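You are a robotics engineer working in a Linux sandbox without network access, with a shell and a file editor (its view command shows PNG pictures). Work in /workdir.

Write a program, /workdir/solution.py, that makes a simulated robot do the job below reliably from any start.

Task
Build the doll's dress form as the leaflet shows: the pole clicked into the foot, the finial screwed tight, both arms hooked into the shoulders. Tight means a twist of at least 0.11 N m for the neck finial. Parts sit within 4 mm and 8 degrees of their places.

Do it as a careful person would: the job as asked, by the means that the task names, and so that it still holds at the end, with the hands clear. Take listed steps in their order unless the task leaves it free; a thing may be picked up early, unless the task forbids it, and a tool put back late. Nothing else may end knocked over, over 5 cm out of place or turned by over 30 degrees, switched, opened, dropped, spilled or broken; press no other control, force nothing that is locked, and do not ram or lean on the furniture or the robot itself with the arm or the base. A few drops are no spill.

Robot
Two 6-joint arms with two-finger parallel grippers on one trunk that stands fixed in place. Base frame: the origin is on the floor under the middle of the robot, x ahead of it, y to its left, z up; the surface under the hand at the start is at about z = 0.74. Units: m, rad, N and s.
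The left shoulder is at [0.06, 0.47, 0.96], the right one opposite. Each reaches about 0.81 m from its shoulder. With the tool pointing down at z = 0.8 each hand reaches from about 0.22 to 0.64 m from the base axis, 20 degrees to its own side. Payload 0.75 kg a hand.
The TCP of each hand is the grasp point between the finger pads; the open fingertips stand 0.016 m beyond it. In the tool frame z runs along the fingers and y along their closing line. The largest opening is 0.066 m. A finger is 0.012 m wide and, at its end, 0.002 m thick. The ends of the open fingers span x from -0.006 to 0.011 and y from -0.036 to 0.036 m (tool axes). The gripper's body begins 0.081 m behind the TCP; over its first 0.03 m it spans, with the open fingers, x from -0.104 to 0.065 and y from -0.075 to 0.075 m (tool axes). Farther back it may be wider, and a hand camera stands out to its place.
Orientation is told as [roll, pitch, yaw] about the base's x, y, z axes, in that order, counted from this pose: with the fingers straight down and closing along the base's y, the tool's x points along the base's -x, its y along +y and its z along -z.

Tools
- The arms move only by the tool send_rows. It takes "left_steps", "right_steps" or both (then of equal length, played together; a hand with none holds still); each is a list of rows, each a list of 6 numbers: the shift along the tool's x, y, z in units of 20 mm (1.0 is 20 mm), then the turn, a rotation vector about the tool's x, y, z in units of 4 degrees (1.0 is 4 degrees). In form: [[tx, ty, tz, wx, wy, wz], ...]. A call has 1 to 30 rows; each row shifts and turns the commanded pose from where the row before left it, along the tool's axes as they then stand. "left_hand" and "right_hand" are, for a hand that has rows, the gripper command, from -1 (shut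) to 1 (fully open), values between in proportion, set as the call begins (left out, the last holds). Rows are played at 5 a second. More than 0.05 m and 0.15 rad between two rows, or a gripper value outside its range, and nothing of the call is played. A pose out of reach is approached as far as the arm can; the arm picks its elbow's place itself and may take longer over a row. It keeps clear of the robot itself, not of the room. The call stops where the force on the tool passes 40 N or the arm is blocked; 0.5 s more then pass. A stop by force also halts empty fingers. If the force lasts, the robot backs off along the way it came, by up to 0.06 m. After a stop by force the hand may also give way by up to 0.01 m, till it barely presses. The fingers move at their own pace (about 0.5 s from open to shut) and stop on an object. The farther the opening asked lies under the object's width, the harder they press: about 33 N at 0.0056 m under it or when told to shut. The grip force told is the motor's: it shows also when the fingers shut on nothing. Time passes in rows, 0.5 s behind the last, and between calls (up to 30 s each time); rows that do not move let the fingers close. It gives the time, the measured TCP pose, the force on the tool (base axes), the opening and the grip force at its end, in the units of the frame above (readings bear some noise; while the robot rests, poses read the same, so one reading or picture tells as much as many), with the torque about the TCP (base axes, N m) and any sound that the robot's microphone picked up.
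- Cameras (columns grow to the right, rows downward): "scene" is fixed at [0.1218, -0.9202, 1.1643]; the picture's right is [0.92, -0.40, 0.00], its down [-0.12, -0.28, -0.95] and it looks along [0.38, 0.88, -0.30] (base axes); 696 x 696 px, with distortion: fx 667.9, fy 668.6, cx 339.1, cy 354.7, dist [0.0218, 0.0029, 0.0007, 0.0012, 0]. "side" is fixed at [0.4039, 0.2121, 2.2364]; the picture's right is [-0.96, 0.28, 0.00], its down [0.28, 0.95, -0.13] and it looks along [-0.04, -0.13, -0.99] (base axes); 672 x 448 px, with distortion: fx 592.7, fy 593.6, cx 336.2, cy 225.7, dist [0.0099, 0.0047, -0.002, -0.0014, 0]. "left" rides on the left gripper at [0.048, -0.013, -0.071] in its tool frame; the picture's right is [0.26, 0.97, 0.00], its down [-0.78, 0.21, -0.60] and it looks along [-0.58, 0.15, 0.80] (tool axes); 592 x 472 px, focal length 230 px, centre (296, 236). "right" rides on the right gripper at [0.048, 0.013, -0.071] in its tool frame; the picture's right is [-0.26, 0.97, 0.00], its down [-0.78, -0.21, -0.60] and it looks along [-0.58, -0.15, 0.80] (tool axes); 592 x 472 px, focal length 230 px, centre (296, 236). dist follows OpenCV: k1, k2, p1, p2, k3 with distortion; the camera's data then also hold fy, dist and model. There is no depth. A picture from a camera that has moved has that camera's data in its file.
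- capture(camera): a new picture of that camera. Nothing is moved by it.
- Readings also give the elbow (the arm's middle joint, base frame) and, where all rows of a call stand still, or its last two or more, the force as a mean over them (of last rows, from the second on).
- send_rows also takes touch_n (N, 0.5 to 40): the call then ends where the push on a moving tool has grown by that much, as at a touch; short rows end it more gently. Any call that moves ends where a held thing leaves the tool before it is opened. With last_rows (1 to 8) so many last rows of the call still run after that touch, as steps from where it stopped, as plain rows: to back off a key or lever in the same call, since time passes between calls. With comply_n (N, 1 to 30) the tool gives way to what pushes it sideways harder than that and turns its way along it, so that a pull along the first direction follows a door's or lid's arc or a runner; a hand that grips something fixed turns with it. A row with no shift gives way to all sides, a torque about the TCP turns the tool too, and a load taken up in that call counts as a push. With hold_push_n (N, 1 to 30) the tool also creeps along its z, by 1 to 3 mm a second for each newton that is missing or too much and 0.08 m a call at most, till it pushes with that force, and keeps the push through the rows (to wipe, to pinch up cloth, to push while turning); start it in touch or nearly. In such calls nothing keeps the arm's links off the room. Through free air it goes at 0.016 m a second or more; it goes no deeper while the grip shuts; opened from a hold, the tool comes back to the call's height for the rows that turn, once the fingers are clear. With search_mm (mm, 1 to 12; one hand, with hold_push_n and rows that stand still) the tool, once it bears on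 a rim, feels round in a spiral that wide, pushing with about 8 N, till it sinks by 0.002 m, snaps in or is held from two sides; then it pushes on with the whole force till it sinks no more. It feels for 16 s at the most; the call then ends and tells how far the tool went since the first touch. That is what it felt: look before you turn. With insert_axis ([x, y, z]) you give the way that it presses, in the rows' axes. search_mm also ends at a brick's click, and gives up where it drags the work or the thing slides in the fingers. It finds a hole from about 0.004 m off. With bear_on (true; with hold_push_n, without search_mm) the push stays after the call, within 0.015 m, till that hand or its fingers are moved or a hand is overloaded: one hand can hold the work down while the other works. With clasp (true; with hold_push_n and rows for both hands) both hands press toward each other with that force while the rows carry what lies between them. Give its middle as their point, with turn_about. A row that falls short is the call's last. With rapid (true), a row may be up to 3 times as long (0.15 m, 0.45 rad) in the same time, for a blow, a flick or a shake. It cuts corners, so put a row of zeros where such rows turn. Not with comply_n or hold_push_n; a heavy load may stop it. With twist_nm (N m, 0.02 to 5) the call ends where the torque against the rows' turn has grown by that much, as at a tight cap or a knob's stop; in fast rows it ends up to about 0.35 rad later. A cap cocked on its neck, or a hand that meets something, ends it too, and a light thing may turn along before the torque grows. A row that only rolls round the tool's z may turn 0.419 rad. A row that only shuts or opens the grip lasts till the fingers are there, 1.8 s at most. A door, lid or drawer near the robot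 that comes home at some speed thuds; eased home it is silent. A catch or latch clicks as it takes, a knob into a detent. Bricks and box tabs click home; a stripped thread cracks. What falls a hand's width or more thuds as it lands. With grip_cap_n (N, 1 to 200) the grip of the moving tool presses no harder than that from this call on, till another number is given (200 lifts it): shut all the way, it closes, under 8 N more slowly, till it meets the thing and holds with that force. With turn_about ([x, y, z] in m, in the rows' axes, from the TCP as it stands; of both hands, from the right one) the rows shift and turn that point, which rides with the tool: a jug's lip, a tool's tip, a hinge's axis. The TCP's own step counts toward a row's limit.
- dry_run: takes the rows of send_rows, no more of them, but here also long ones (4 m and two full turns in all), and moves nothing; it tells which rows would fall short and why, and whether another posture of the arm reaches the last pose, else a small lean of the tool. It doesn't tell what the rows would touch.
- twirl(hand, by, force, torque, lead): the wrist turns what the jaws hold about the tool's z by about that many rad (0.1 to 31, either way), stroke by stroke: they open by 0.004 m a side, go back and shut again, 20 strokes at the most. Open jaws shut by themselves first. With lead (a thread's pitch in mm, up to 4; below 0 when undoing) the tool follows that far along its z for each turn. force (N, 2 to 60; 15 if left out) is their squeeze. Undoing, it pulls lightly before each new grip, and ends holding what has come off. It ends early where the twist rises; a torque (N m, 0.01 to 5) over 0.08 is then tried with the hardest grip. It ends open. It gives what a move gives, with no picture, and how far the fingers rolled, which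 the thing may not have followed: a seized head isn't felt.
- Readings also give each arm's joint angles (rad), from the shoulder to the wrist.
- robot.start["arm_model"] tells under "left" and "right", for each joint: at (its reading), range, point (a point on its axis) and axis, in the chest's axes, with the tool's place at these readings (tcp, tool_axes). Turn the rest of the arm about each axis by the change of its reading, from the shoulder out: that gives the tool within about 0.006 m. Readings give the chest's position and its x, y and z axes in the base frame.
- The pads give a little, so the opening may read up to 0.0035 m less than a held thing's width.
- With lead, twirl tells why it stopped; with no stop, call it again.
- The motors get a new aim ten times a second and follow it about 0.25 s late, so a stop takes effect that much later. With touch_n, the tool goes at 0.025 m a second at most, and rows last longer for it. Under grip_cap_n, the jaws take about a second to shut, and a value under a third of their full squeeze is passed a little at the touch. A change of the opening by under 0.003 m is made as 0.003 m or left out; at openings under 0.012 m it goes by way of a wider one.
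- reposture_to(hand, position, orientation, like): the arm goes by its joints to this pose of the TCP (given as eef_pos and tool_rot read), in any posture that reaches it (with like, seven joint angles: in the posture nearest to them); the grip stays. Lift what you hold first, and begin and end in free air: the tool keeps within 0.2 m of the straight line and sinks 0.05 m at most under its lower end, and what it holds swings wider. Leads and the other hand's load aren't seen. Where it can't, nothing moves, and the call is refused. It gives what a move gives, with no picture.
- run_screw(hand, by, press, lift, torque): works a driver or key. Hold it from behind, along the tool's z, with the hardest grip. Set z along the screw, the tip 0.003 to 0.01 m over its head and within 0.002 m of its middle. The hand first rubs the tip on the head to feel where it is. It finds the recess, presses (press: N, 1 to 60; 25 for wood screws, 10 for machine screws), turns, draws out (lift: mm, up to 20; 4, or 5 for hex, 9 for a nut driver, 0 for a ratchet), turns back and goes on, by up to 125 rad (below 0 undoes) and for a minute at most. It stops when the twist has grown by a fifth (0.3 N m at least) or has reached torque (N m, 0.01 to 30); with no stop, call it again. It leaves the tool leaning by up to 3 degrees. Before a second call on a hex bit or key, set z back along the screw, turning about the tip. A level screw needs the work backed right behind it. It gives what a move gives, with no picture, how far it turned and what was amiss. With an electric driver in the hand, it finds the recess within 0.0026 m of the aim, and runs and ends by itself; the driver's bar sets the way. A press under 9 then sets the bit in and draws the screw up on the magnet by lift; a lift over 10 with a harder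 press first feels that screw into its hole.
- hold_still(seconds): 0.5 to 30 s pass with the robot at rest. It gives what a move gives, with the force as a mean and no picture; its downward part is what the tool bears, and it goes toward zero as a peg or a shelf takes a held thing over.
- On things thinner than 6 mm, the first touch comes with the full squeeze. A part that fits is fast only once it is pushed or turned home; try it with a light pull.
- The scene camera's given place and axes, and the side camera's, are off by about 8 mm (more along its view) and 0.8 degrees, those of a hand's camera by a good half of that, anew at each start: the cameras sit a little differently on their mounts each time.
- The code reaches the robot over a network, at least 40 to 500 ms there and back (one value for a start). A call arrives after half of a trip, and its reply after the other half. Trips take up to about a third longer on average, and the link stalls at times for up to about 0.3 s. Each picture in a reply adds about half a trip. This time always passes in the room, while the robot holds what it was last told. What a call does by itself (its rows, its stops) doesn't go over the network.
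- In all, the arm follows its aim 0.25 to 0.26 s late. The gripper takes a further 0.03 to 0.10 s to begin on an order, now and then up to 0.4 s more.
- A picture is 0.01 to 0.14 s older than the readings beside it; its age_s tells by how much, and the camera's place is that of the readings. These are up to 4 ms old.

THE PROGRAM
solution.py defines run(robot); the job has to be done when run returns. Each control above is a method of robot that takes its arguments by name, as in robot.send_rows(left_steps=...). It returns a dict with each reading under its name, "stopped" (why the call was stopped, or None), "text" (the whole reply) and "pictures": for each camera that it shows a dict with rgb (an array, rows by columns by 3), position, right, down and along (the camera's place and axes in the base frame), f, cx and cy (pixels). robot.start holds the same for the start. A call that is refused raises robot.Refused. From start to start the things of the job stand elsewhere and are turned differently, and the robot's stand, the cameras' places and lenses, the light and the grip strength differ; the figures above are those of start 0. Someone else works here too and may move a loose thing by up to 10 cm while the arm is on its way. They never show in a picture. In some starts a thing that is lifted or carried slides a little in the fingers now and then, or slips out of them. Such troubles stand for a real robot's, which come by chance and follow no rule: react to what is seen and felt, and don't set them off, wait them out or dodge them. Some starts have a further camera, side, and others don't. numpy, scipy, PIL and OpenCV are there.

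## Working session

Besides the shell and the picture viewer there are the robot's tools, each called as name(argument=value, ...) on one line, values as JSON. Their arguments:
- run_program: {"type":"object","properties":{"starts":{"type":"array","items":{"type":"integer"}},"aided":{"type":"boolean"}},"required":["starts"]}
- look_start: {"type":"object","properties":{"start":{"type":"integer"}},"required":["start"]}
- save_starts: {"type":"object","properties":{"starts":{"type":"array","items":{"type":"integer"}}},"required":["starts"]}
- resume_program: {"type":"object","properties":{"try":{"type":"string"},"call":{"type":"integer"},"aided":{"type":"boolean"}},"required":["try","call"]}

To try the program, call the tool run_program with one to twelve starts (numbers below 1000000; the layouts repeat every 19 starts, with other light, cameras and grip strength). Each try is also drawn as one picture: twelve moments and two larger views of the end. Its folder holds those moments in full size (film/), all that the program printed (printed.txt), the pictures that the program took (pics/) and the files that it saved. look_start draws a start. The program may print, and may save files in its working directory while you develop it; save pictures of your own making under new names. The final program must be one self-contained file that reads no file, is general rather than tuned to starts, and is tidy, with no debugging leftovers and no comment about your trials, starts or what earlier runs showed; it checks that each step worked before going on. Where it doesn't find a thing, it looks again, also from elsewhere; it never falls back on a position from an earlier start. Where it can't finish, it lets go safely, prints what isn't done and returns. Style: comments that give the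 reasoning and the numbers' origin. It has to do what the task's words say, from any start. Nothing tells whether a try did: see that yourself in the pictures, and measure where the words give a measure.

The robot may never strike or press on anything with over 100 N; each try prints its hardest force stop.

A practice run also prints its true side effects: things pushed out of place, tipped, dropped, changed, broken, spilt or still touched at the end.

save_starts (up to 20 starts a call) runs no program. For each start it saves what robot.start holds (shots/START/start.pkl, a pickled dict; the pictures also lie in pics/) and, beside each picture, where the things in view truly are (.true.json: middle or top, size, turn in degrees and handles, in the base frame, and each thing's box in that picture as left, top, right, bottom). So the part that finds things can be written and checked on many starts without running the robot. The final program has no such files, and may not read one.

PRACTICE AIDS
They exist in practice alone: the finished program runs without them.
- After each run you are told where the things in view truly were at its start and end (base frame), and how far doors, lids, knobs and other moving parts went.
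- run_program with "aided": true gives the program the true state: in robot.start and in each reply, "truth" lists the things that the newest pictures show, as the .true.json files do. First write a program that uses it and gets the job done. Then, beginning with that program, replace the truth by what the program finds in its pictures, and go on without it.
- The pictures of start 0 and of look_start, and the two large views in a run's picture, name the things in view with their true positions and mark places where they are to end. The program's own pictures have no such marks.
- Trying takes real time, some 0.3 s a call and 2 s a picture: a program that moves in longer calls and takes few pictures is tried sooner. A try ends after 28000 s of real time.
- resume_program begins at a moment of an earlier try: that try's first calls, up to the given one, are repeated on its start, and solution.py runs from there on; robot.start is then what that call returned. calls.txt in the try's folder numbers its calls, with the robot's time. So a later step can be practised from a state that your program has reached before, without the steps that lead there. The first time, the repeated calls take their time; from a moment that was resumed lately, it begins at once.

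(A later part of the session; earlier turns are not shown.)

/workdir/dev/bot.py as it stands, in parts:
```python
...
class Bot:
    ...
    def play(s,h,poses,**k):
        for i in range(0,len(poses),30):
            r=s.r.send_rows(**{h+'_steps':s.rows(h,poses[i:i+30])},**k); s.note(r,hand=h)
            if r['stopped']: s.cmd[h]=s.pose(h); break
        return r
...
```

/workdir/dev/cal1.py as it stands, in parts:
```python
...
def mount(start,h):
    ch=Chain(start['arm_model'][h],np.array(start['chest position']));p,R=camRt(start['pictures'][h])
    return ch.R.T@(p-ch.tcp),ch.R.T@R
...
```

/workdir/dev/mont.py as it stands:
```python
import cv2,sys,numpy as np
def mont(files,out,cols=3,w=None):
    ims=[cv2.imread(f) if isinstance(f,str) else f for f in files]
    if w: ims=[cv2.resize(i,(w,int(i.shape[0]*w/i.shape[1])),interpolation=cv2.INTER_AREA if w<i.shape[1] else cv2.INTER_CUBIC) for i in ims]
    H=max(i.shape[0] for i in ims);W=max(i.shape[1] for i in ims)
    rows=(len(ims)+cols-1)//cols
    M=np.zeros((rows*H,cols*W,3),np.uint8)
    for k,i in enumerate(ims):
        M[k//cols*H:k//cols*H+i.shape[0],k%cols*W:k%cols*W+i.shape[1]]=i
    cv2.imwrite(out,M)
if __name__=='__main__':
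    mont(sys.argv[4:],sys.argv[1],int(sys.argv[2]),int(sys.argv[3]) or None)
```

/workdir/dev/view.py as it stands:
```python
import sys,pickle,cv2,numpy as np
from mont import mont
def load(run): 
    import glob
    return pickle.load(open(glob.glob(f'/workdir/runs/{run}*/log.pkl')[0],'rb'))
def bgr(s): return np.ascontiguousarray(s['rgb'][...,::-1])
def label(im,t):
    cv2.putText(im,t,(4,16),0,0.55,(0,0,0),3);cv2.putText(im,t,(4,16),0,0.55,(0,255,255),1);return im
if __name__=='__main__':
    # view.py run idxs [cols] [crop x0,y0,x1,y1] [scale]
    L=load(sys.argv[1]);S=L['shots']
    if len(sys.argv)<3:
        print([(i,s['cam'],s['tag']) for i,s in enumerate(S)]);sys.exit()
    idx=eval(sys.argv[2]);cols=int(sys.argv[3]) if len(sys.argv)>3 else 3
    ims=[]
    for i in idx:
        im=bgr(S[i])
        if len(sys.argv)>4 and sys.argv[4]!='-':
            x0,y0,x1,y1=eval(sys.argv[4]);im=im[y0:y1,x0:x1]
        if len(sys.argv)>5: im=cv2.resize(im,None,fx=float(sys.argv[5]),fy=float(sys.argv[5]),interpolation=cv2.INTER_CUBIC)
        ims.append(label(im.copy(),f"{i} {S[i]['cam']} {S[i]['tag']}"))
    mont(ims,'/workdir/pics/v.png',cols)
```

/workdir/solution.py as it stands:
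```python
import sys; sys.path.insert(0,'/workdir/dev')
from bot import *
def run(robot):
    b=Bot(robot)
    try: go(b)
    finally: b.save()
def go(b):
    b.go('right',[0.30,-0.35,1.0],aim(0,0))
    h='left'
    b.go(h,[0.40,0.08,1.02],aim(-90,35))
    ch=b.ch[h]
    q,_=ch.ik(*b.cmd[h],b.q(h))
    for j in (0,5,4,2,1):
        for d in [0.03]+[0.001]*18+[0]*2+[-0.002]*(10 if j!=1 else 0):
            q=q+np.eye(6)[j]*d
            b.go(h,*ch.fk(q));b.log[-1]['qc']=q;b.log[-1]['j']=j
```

View /workdir/pics/v.png

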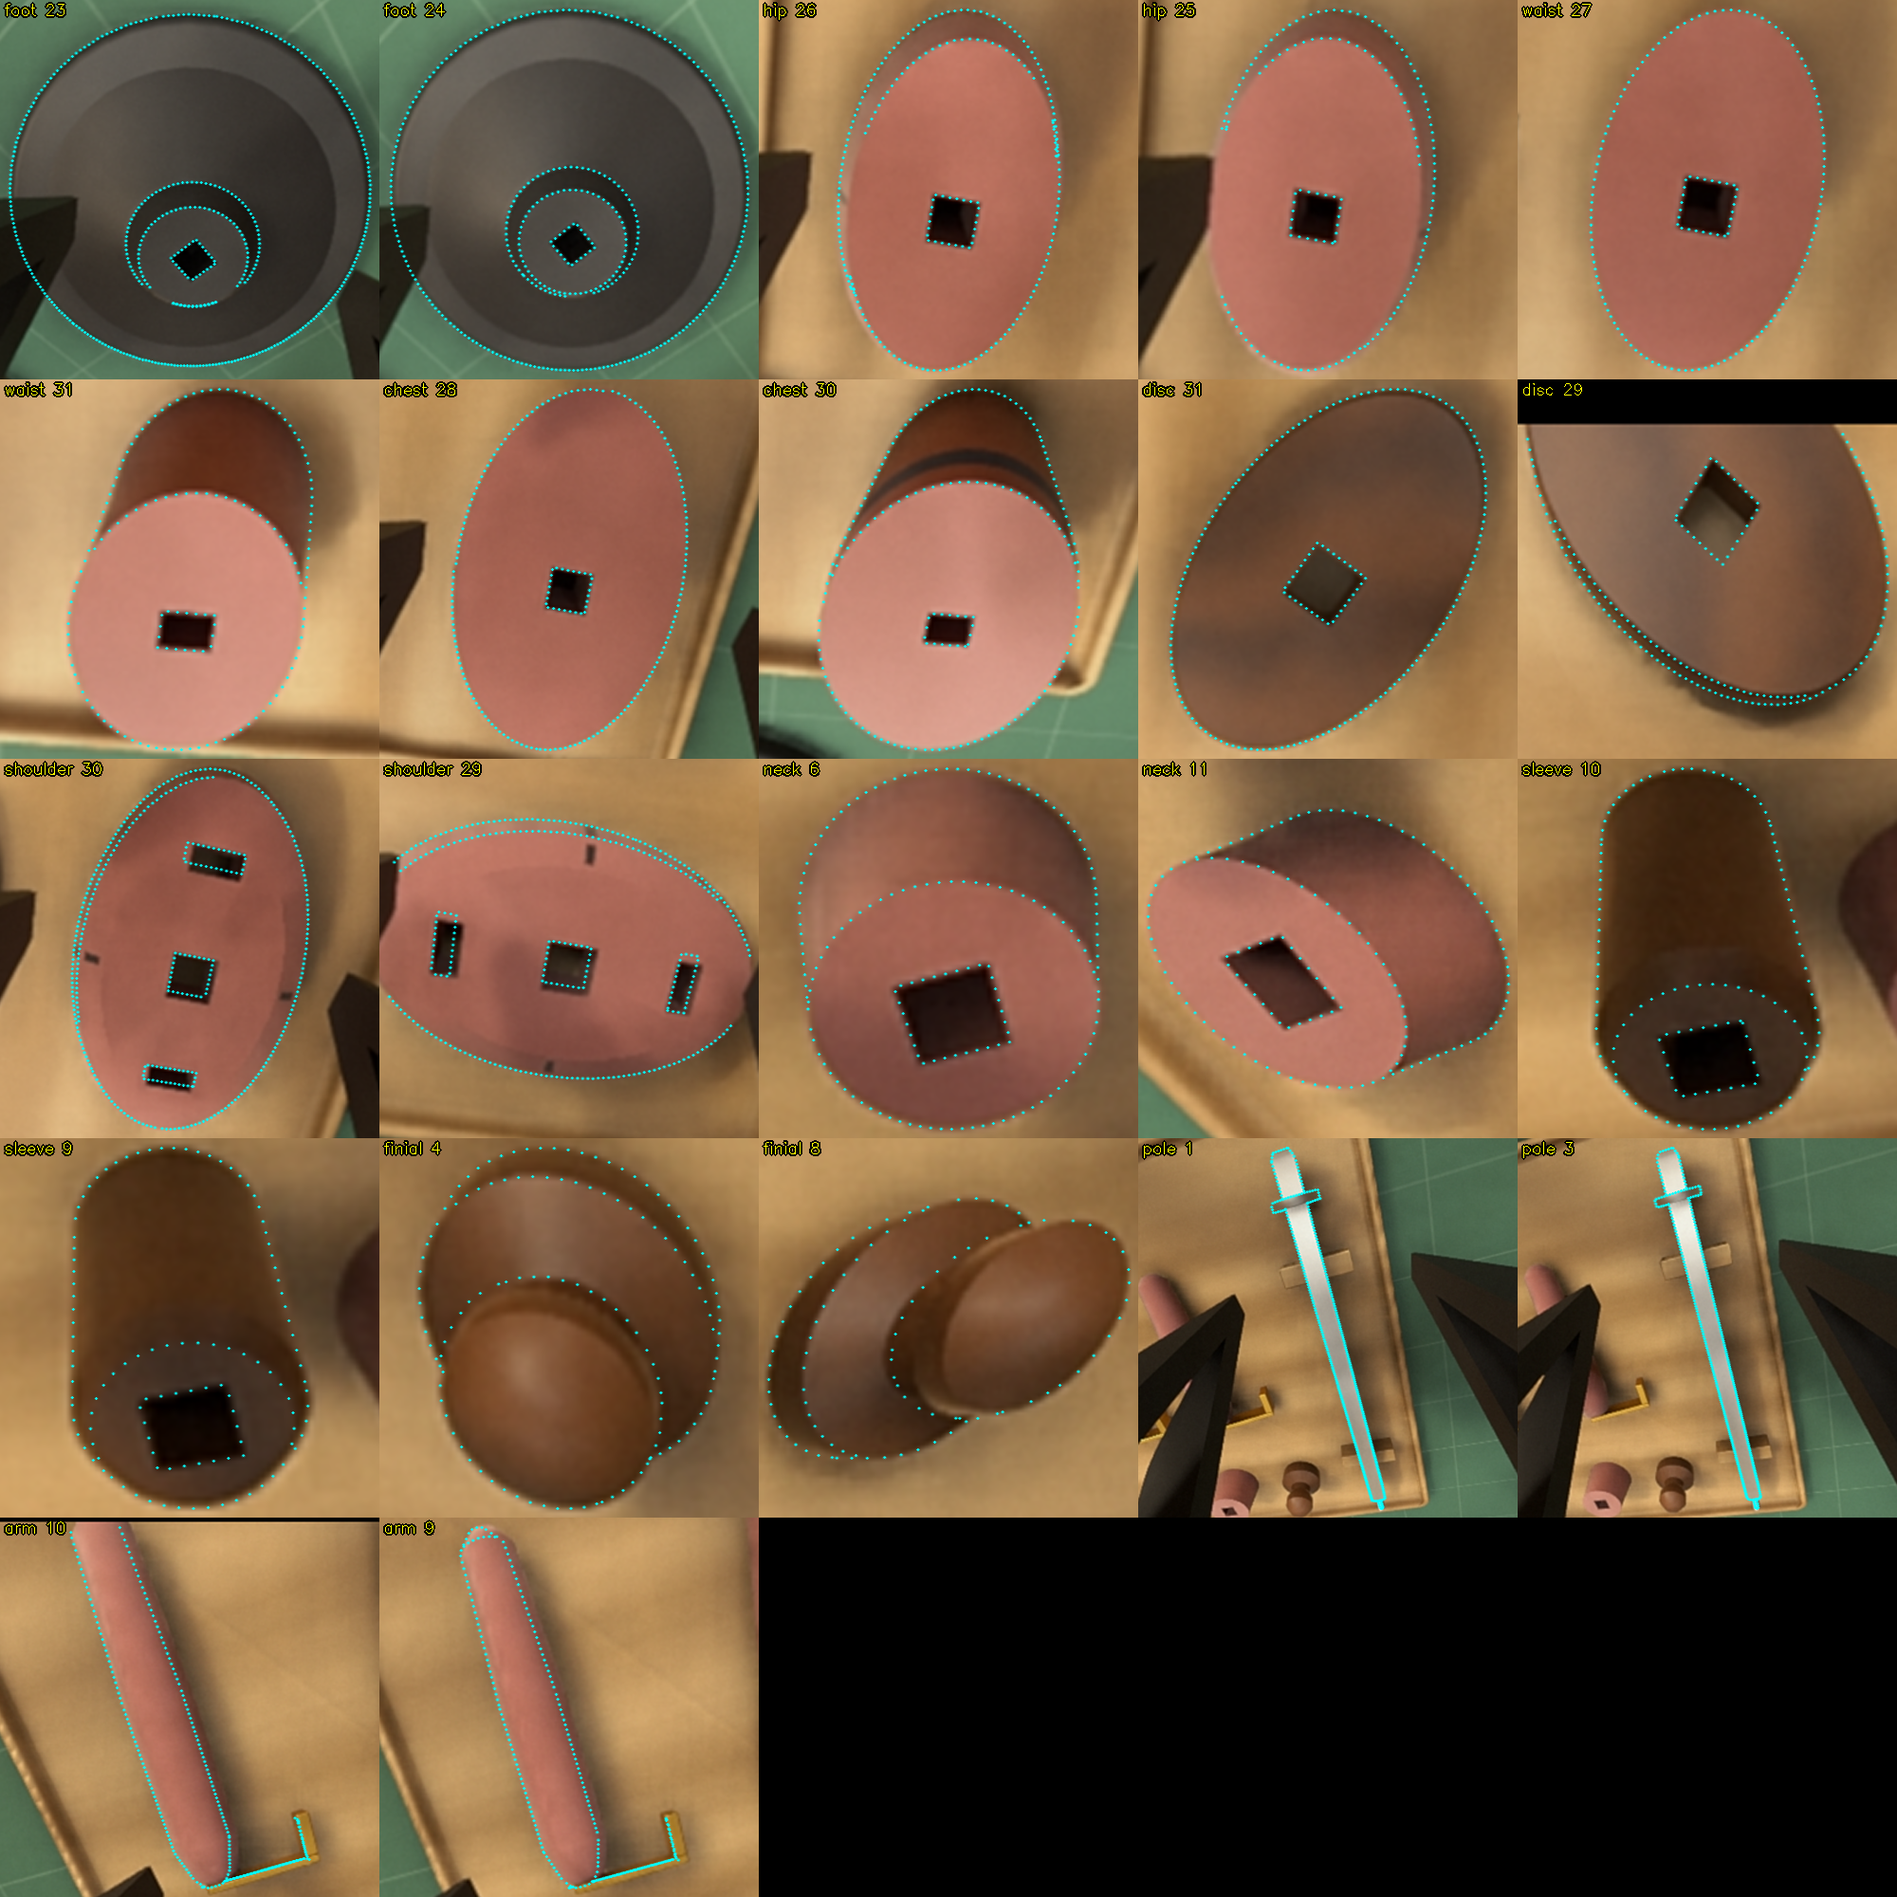

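```bash
cd /workdir
mkdir -p dev/src dev/exp; cat > dev/src/a_head.py <<'E'
"""Build the doll's dress form as the leaflet shows."""
import cv2
import numpy as np

TABLE = 0.74              # height of the bench, from the task's text
MM = 1e-3
DEG = np.pi / 180
X, Y, Z = np.eye(3)


class Stuck(Exception):
    """A step could not be done."""


# ---------------------------------------------------------------------------
# Poses are 4 x 4 matrices.

def unit(v):
    return v / np.maximum(np.linalg.norm(v, axis=-1, keepdims=True), 1e-12)


def norm(v):
    return float(np.linalg.norm(v))


def rot(vector):
    return cv2.Rodrigues(np.asarray(vector, float))[0]


def rotvec(R):
    return cv2.Rodrigues(np.ascontiguousarray(R[:3, :3]))[0].ravel()


def pose(p=(0, 0, 0), R=np.eye(3)):
    T = np.eye(4)
    T[:3, :3], T[:3, 3] = R, p
    return T


def inv(T):
    return pose(-T[:3, :3].T @ T[:3, 3], T[:3, :3].T)


def apply(T, points):
    return np.asarray(points) @ T[:3, :3].T + T[:3, 3]


def moved(T, shift=(0, 0, 0), turn=(0, 0, 0)):
    """T shifted, and turned about its own origin, both in the outer frame's axes."""
    return pose(T[:3, 3] + shift, rot(turn) @ T[:3, :3])


def offset(T, goal):
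    """The shift and the turn that `moved` needs to take T to the goal."""
    return np.r_[goal[:3, 3] - T[:3, 3], rotvec(goal[:3, :3] @ T[:3, :3].T)]


def turned_about(T, point, turn):
    R = rot(turn)
    return pose(point - R @ point, R) @ T


def wrap(angle, period=2 * np.pi):
    return (angle + period / 2) % period - period / 2


def heading(v):
    return float(np.arctan2(v[1], v[0]))


def level(azimuth):
    return np.array([np.cos(azimuth), np.sin(azimuth), 0.0])


DOWN = np.diag([-1.0, 1.0, -1.0])      # the tool's axes at roll = pitch = yaw = 0


def hand_pose(p, azimuth, tilt):
    """Fingers down, then tipped by `tilt` toward `azimuth`; the closing line stays level."""
    return pose(p, rot(azimuth * Z) @ rot(-tilt * Y) @ DOWN)
E
cat > dev/src/b_arm.py <<'E'


# ---------------------------------------------------------------------------
# The arms

JOINTS = [0, 1, 3, 4, 5, 6]            # the third of the seven readings is always zero
LINK_TO_TOOL = np.array([[0, 0, 1.0], [0, 1, 0], [-1, 0, 0]])


class Arm:
    """Kinematics of one arm, and what is known of its state.

    `bias` (added to the joint readings) and `mount` (the camera on the tool) are
    found from the pictures, see Calibration.
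    """

    def __init__(self, name, start):
        self.name = name
        self.side = 1 if name == "right" else -1      # the left arm is the right one's mirror image
        model = start["arm_model"][name]
        points = np.array(model["point"]) + np.round(start["chest position"], 3)
        tcp = np.array(model["tcp"]) + np.round(start["chest position"], 3)
        self.shoulder = points[1]
        upper = points[3] - points[1]
        self.lengths = norm(upper), norm(points[5] - points[3]), norm(tcp - points[5])
        self.crank = np.arccos(upper[2] / norm(upper)) - model["at"][1]
        self.limits = np.array(model["range"])[JOINTS]
        self.read(start)
        self.q = np.array(model["at"])[JOINTS]
        self.command = self.fk(self.q)
        self.told_mount = inv(self.command) @ camera_pose(start["pictures"][name])
        self.mount = self.told_mount
        self.bias = np.zeros(6)
        self.way = np.zeros(6)                        # the way each joint last went
        self.held = None

    def frames(self, q):
        """The tool's pose, and a point on each joint's axis with that axis."""
        upper, fore, tool = self.lengths
        base = rot(self.side * q[0] * Z)
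        forearm = base @ rot((q[1] + q[2] - np.pi / 2) * Y)
        rolled = forearm @ rot(self.side * q[3] * X)
        hand = rolled @ rot(q[4] * Y) @ rot(self.side * q[5] * X)
        elbow = self.shoulder + upper * base @ [np.sin(q[1] + self.crank), 0, np.cos(q[1] + self.crank)]
        wrist = elbow + fore * forearm[:, 0]
        points = np.array([self.shoulder, self.shoulder, elbow, wrist, wrist, wrist])
        axes = np.array([self.side * Z, base[:, 1], base[:, 1], self.side * forearm[:, 0],
                         rolled[:, 1], self.side * hand[:, 0]])
        return pose(wrist + tool * hand[:, 0], hand @ LINK_TO_TOOL), points, axes

    def fk(self, q):
        return self.frames(q)[0]

    def jacobian(self, q, point=(0, 0, 0)):
        """How a point of the tool (tool axes) shifts, and the tool turns, with the joints."""
        T, points, axes = self.frames(q)
        return np.r_[np.cross(axes, apply(T, point) - points).T, axes.T]

    def ik(self, T):
        """Joint angles with the elbow up and the wrist bent down, or None if out of reach."""
        upper, fore, tool = self.lengths
        v = T[:3, 3] - tool * T[:3, 2] - self.shoulder
        r = norm(v)
        if not 0.1 < r < upper + fore:
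            return None
        lean = np.arccos(v[2] / r) - np.arccos((upper ** 2 + r ** 2 - fore ** 2) / (2 * upper * r))
        bend = np.arccos((r ** 2 - upper ** 2 - fore ** 2) / (2 * upper * fore))
        forearm = rot(heading(v) * Z) @ rot((lean + bend - np.pi / 2) * Y)
        W = forearm.T @ T[:3, :3] @ LINK_TO_TOOL.T
        return np.array([self.side * heading(v), lean - self.crank, bend + self.crank,
                         self.side * np.arctan2(W[1, 0], -W[2, 0]), np.arccos(np.clip(W[0, 0], -1, 1)),
                         self.side * np.arctan2(W[0, 1], W[0, 2])])

    def ease(self, T):
        """How far (rad) the posture for T is from a joint's end, a stretched elbow or a straight wrist."""
        q = self.ik(T)
        if q is None:
            return -1.0
        ends = np.minimum(q - self.bias - self.limits[:, 0], self.limits[:, 1] - q + self.bias)
        return min(ends.min(), q[2] - self.crank - 0.2, q[4] - 0.15, 2.5 - abs(q[3]))

    def read(self, reply):
        """Take over a reply. The TCP's position is told finer than the joint angles, so it refines them."""
        q = np.array(reply[self.name + "_joint angles"])[JOINTS]
        J = self.jacobian(q)[:3]
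        miss = np.array(reply[self.name + "_eef_pos"]) - self.fk(q)[:3, 3]
        self.q = q + J.T @ np.linalg.solve(J @ J.T + 0.01 * np.eye(3), miss)
        self.gap = reply[self.name + "_finger_gap"]
        self.force = np.array(reply[self.name + "_force"])

    @property
    def tool(self):
        """Where the tool truly is."""
        return self.fk(self.q + self.bias)

    def outward(self, point):
        return heading(point - self.shoulder)


def camera_pose(picture):
    U, _, V = np.linalg.svd(np.c_[picture["right"], picture["down"], picture["along"]])
    return pose(picture["position"], U @ V)
E
cat > dev/src/c_grid.py <<'E'


# ---------------------------------------------------------------------------
# Self-calibration. The readings are off by millimetres and degrees, while the fits have
# 0.3 mm of play. The cutting mat's ruled squares give a hand camera's true pose.

SQUARE = 0.05             # the ruling's pitch, measured against the trays' known size


def mat_mask(rgb):
    r, g, b = cv2.GaussianBlur(rgb.astype(np.float32), (0, 0), 1.5).transpose(2, 0, 1)
    green = (g > 1.08 * r) & (g > 1.05 * b)
    if green.sum() < 500:
        return np.zeros(green.shape, np.uint8)
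    green &= g > 0.42 * np.percentile(g[green], 75)      # the black fingers mirror the mat dimly
    return cv2.morphologyEx(green.astype(np.uint8), cv2.MORPH_CLOSE, np.ones((3, 3)))


def ruling_points(rgb):
    """Points on the crests of the mat's pale lines, and the lines' normals, in pixels."""
    mat = cv2.erode(mat_mask(rgb), np.ones((11, 11))) > 0
    if not mat.any():
        return np.zeros((0, 2)), np.zeros((0, 2))
    light = np.log(cv2.GaussianBlur(rgb.astype(np.float32) @ np.float32([.45, .4, .15]), (0, 0), 1.2) + 8)
    gx, gy, xx, yy, xy = (cv2.Sobel(light, -1, i, j) / (8 if i + j == 1 else 4)
                          for i, j in ((1, 0), (0, 1), (2, 0), (0, 2), (1, 1)))
    curve = np.maximum(np.hypot((xx - yy) / 2, xy) - (xx + yy) / 2, 1e-6)
    angle = 0.5 * np.arctan2(-2 * xy, yy - xx)
    to_crest = (gx * np.cos(angle) + gy * np.sin(angle)) / curve
    grain = 1.48 * np.median(np.abs(xx[mat]))
    crest = mat & (np.abs(to_crest) < 0.6) & (curve > max(2.5 * grain, 0.003))
    crest[:3] = crest[-3:] = crest[:, :3] = crest[:, -3:] = False
    _, labels, stats, _ = cv2.connectedComponentsWithStats(crest.astype(np.uint8))
    crest &= stats[labels, cv2.CC_STAT_AREA] >= 8
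    c, s, total = (cv2.GaussianBlur(crest * curve * w, (0, 0), 2.5)
                   for w in (np.cos(2 * angle), np.sin(2 * angle), 1))
    crest &= np.hypot(c, s) > 0.8 * total                # straight runs only, no crossings
    v, u = np.nonzero(crest)
    own, mean = angle[crest], 0.5 * np.arctan2(s, c)[crest]
    points = np.c_[u, v] + to_crest[crest][:, None] * np.c_[np.cos(own), np.sin(own)]
    return points, np.c_[np.cos(mean), np.sin(mean)]


def pose_over_mat(picture, guess, slack):
    """The camera's pose in the mat's frame (lines at whole squares, the mat at z = 0).

    Returns it with its information matrix, or None if too little ruling shows.
    `slack` is how far (rad) the guess's turn may be off.
    """
    uv, n = ruling_points(picture["rgb"])
    p, R = guess[:3, 3], guess[:3, :3]
    rays = np.c_[(uv - (picture["cx"], picture["cy"])) / picture["f"], np.ones(len(uv))]
    steep = unit(rays) @ R[2] < -0.3
    rays, n = rays[steep], n[steep]
    if len(rays) < 150:
        return None
    # The turn: each bit of line spans a plane with the camera that must hold the x or the y axis.
    planes = unit(np.cross(rays, np.c_[-n[:, 1], n[:, 0], np.zeros(len(n))]))
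    for scale in (0.12, 0.08, 0.05, 0.03, 0.03, 0.03):
        W = planes @ R.T
        k = (np.abs(W[:, 0]) < np.abs(W[:, 1])).astype(int)      # the coordinate that the line keeps
        along = np.eye(3)[1 - k]
        r, J = (W * along).sum(1), np.cross(W, along)
        w = 0.1 / (scale * (1 + (r / scale) ** 2)) ** 2
        R = rot(-np.linalg.solve((J.T * w) @ J + np.eye(3) / slack ** 2,
                                 (J.T * w) @ r + rotvec(R @ guess[:3, :3].T) / slack ** 2)) @ R
    rays, k = rays[np.abs(r) < 0.08], k[np.abs(r) < 0.08]
    if min(k.sum(), (1 - k).sum()) < 40:
        return None
    # The height at which the lines repeat with the right pitch; their phase gives x and y.
    i, D = np.arange(len(k)), rays @ R.T
    heights = p[2] + np.arange(-0.4, 0.4, 0.02) * slack
    waves = unit(D)[:, 2] ** 2 * np.exp(-2j * np.pi * heights[:, None] * D[i, k] / D[:, 2] / SQUARE)
    waves = np.c_[waves[:, k == 0].sum(1), waves[:, k == 1].sum(1)]
    best = np.abs(waves).sum(1).argmax()
    xy = -np.angle(waves[best]) / (2 * np.pi) * SQUARE
    p = np.r_[p[:2] + wrap(xy - p[:2], SQUARE), heights[best]]
    # All six together, on the points' distance from their lines in pixels.
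    for scale in (4, 3, 2, 1.5, 1, 0.7, 0.5, 0.5):
        D = rays @ R.T
        line = np.round((p[k] - p[2] * D[i, k] / D[:, 2]) / SQUARE) * SQUARE
        plane, by_shift = np.zeros((2, len(k), 3))
        plane[i, k], plane[:, 2] = -p[2], p[k] - line
        by_shift[i, k], by_shift[:, 2] = D[:, 2], -D[i, k]
        gain = picture["f"] / np.linalg.norm((plane @ R)[:, :2], axis=1)
        r, J = (plane * D).sum(1) * gain, np.c_[by_shift, np.cross(D, plane)] * gain[:, None]
        w = 1 / (1 + (r / scale) ** 2) ** 2
        info = (J.T * w) @ J + 10 * np.eye(6)
        step = -np.linalg.solve(info, (J.T * w) @ r)
        p, R = p + step[:3], rot(step[3:]) @ R
    # Neighbouring points err alike, so each counts as if good to 1 px though they scatter by 0.2.
    return (pose(p, R), info) if np.mean(np.abs(r) < 1) > 0.85 else None


class Calibration:
    """Least squares for both arms' joint biases and camera mounts and for where the mat lies."""

    # Expected sizes: per arm six biases, the mount's shift and turn; then the mat's x, y and turn.
    SPREAD = np.r_[np.tile(np.r_[.01, .005, .005, .03, .03, .08, [.004] * 3, [.008] * 3], 2), 1, 1, .1]
    # What the model leaves unexplained in one picture.
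    NOISE = np.diag(np.r_[[0.3 * MM] * 3, [1.2e-3] * 3] ** 2)

    def __init__(self, arms):
        self.arms = arms
        self.x = np.zeros(len(self.SPREAD))
        self.sights = []

    @property
    def mat(self):
        return pose((self.x[24], self.x[25], TABLE), rot(self.x[26] * Z))

    def locate(self, arm, picture):
        """The true pose of the camera for a new picture, which also betters the calibration."""
        q = arm.ik(camera_pose(picture) @ inv(arm.told_mount))
        if q is None or np.abs(q - arm.q).max() > 0.2:
            q = arm.q
        arm.q = q
        settled = sum(sight[0] is arm for sight in self.sights) >= 4
        guess = arm.tool @ arm.mount
        found = pose_over_mat(picture, inv(self.mat) @ guess, 0.01 if settled else 0.07)
        if found is None:
            return guess
        seen, cov = found[0], np.linalg.inv(found[1])
        miss = offset(guess, self.mat @ seen)
        if settled and (norm(miss[:3]) > 8 * MM or norm(miss[3:]) > 2 * DEG):
            return guess
        self.sights.append((arm, q, seen, cov))
        self.solve()
        guess = arm.tool @ arm.mount
        step = self.NOISE @ np.linalg.solve(self.NOISE + cov, offset(guess, self.mat @ seen))
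        return moved(guess, step[:3], step[3:])

    def solve(self):
        for _ in range(2 if len(self.sights) < 16 else 1):
            H, g = np.diag(self.SPREAD ** -2), -self.x / self.SPREAD ** 2
            for arm, q, seen, cov in self.sights:
                T, at = arm.fk(q + arm.bias), 12 * self.arms.index(arm)
                camera = self.mat @ seen
                J = np.zeros((6, len(self.x)))
                J[:, at:at + 6] = arm.jacobian(q + arm.bias, arm.mount[:3, 3])
                J[:3, at + 6:at + 9] = J[3:, at + 9:at + 12] = T[:3, :3]
                J[0, 24] = J[1, 25] = J[5, 26] = -1
                J[:3, 26] = -np.cross(Z, camera[:3, 3] - self.mat[:3, 3])
                miss, W = offset(T @ arm.mount, camera), np.linalg.inv(self.NOISE + cov)
                if len(self.sights) > 12:                # a picture taken under load counts less
                    W /= max(1, miss @ W @ miss / 12)
                H += J.T @ W @ J
                g += J.T @ W @ miss
            self.x += np.linalg.solve(H, g)
            for arm, x in zip(self.arms, self.x[:24].reshape(2, 12)):
                arm.bias, arm.mount = x[:6].copy(), moved(arm.told_mount, x[6:9], x[9:])
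E
cat > dev/exp/dbg.py <<'E'


# ---- dev only
import pickle,os,sys,time,traceback
np.set_printoptions(precision=2,suppress=True,linewidth=200)
class Tap:
    def __init__(s,robot): s.r=robot;s.start=robot.start;s.Refused=robot.Refused;s.n=0;s.calls=[];s.truth=robot.start.get('truth');s.t=0
    def __getattr__(s,k):
        if k.startswith('_'): raise AttributeError(k)
        def f(**a):
            s.n+=1;r=getattr(s.r,k)(**a)
            if r.get('truth'): s.truth=r['truth']
            s.t=r.get('time_s',s.t)
            s.calls.append((k,a,{x:y for x,y in r.items() if x not in('pictures','truth')}));return r
        return f
E
cat > dev/build.py <<'E'
import glob,sys
src=''.join(open(f).read() for f in sorted(glob.glob('/workdir/dev/src/*.py')))
open('/workdir/dev/lib.py','w').write(src)
if len(sys.argv)>1:
    src+=open('/workdir/dev/exp/dbg.py').read()+open(f'/workdir/dev/exp/{sys.argv[1]}.py').read()
open('/workdir/solution.py','w').write(src)
compile(src,'solution.py','exec')
E
python3 dev/build.py; cd dev; cat > t1.py <<'E'
from lib import *
from view import load
np.set_printoptions(precision=2,suppress=True,linewidth=200)
for run in ('004','006_start7'):
    L=load(run);st=L['start'];arms=[Arm(h,st) for h in('left','right')];A={a.name:a for a in arms};cal=Calibration(arms)
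    for a in arms: print(a.lengths,a.crank,(a.fk(a.q)[:3,3]-st[a.name+'_eef_pos'])*1e3,(a.ik(a.fk(a.q))-a.q)*1e3)
    out=[]
    for s in [dict(st['pictures'][h],cam=h,read=st) for h in A]+L['shots']:
        if s['cam'] in A:
            a=A[s['cam']];a.read(s['read']);q=a.q.copy();n=len(cal.sights)
            g=a.fk(a.ik(camera_pose(s)@inv(a.told_mount))+a.bias)@a.mount
            T=cal.locate(a,s);e=offset(g,T)*1e3;out.append('%s%d %.1f/%.1f'%(s['cam'][0],len(cal.sights)-n,norm(e[:3]),norm(e[3:])))
    print(out);print(cal.x*1e3)
E
python3 t1.py
```

```text
(0.3058131128647036, 0.3000288486129292, 0.19971935309328426) 0.1959203281881276 [0.05 0.12 0.08] [ 0. -0.  0.  0.  0.  0.]
(0.3058145352987658, 0.2999747322692363, 0.19981564002850224) 0.19602211944201964 [-0.06 -0.09 -0.19] [ 0. -0.  0.  0. -0.  0.]
['l1 6.7/34.9', 'r1 2.6/22.8', 'r1 7.6/26.6', 'r1 0.9/2.9', 'r1 0.4/1.1', 'r1 1.9/8.0', 'r1 2.0/4.6', 'r1 0.3/1.2', 'r1 0.5/1.7', 'r1 0.5/1.4', 'r1 0.2/1.4', 'r1 0.4/1.7', 'r1 0.7/2.8', 'r1 0.6/1.1', 'r1 0.6/2.5', 'r0 0.0/0.0', 'r0 0.0/0.0', 'r1 0.2/0.8', 'l1 1.7/2.8', 'l1 0.7/1.1', 'l1 0.9/3.1', 'l1 0.4/0.9', 'l1 0.2/1.6', 'l1 0.3/1.2', 'l1 0.4/0.5', 'l1 0.4/1.1', 'l1 0.4/1.5', 'l1 0.4/1.1']
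[  5.72   1.2   -0.09 -23.07  -0.86 -34.05  -2.77  -2.32  -6.48  -6.99   2.77   0.93   4.86   0.18   0.11  -5.06 -13.65  28.17   4.75  -3.27  -0.3    1.8   -7.9    1.16   2.95 -21.75   2.3 ]
(0.3058014224950563, 0.2999990833319328, 0.19981013487808869) 0.19591073548775 [ 0.01 -0.17 -0.19] [ 0. -0.  0. -0.  0.  0.]
(0.3058045290704504, 0.2999794159604955, 0.19971452125471495) 0.19606217759922195 [-0.14 -0.12 -0.15] [ 0.  0. -0.  0.  0.  0.]
['l1 7.0/66.9', 'r1 10.3/155.3', 'l1 13.8/84.1', 'l1 35.6/30.2', 'l1 17.0/37.2', 'l0 0.0/0.0', 'l0 0.0/0.0', 'l0 0.0/0.0', 'l0 0.0/0.0', 'l0 0.0/0.0', 'l0 0.0/0.0', 'l0 0.0/0.0', 'l0 0.0/0.0', 'l0 0.0/0.0', 'l0 0.0/0.0', 'l0 0.0/0.0', 'l0 0.0/0.0', 'l0 0.0/0.0', 'r1 15.3/27.2', 'r1 3.6/3.7', 'r1 0.3/7.7', 'r1 0.5/2.9', 'r1 1.1/2.5', 'r1 0.3/1.0', 'r1 0.2/2.7', 'r1 4.6/12.7', 'r1 2.9/7.3', 'r1 1.5/2.3', 'r1 1.1/1.3', 'r1 0.6/2.6', 'r1 0.6/0.7', 'r1 0.2/1.0', 'r1 0.3/2.4', 'r1 0.5/2.5']
[ -11.57    4.97    0.7   -44.01    1.96 -119.63   -8.25   -7.66    4.67    1.36   -6.88    3.08   13.08    1.19   -1.35   -4.8    25.21  -59.74   -1.37    0.28   -2.46   -3.66   -8.35   -0.72
   42.58  -20.41    8.54]
```

```bash
cd /workdir; ls; ls dev dev/src dev/exp runs; wc -l dev/src/*.py dev/*.py
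```

```text
dev
pics
runs
shots
solution.py
start0
dev:
__pycache__
an1.py
an2.py
an3.py
an4.py
bot.py
build.py
cal1.pkl
cal1.py
cal2.py
dims.py
exp
grid0.py
gridfit.py
kin.py
lib.py
mont.py
plot.py
shapes0.py
src
t1.py
truths.py
view.py

dev/exp:
dbg.py

dev/src:
a_head.py
b_arm.py
c_grid.py

runs:
002_start3
003_start0
004_start0
005_start0
005_start15
005_start7
006_start15
006_start7
007_start7
   80 dev/src/a_head.py
  102 dev/src/b_arm.py
  151 dev/src/c_grid.py
   17 dev/an1.py
   14 dev/an2.py
   14 dev/an3.py
   20 dev/an4.py
   43 dev/bot.py
    7 dev/build.py
   39 dev/cal1.py
   28 dev/cal2.py
   58 dev/dims.py
   39 dev/grid0.py
   77 dev/gridfit.py
   41 dev/kin.py
  333 dev/lib.py
   12 dev/mont.py
   15 dev/plot.py
   61 dev/shapes0.py
   13 dev/t1.py
   12 dev/truths.py
   22 dev/view.py
 1198 total
```

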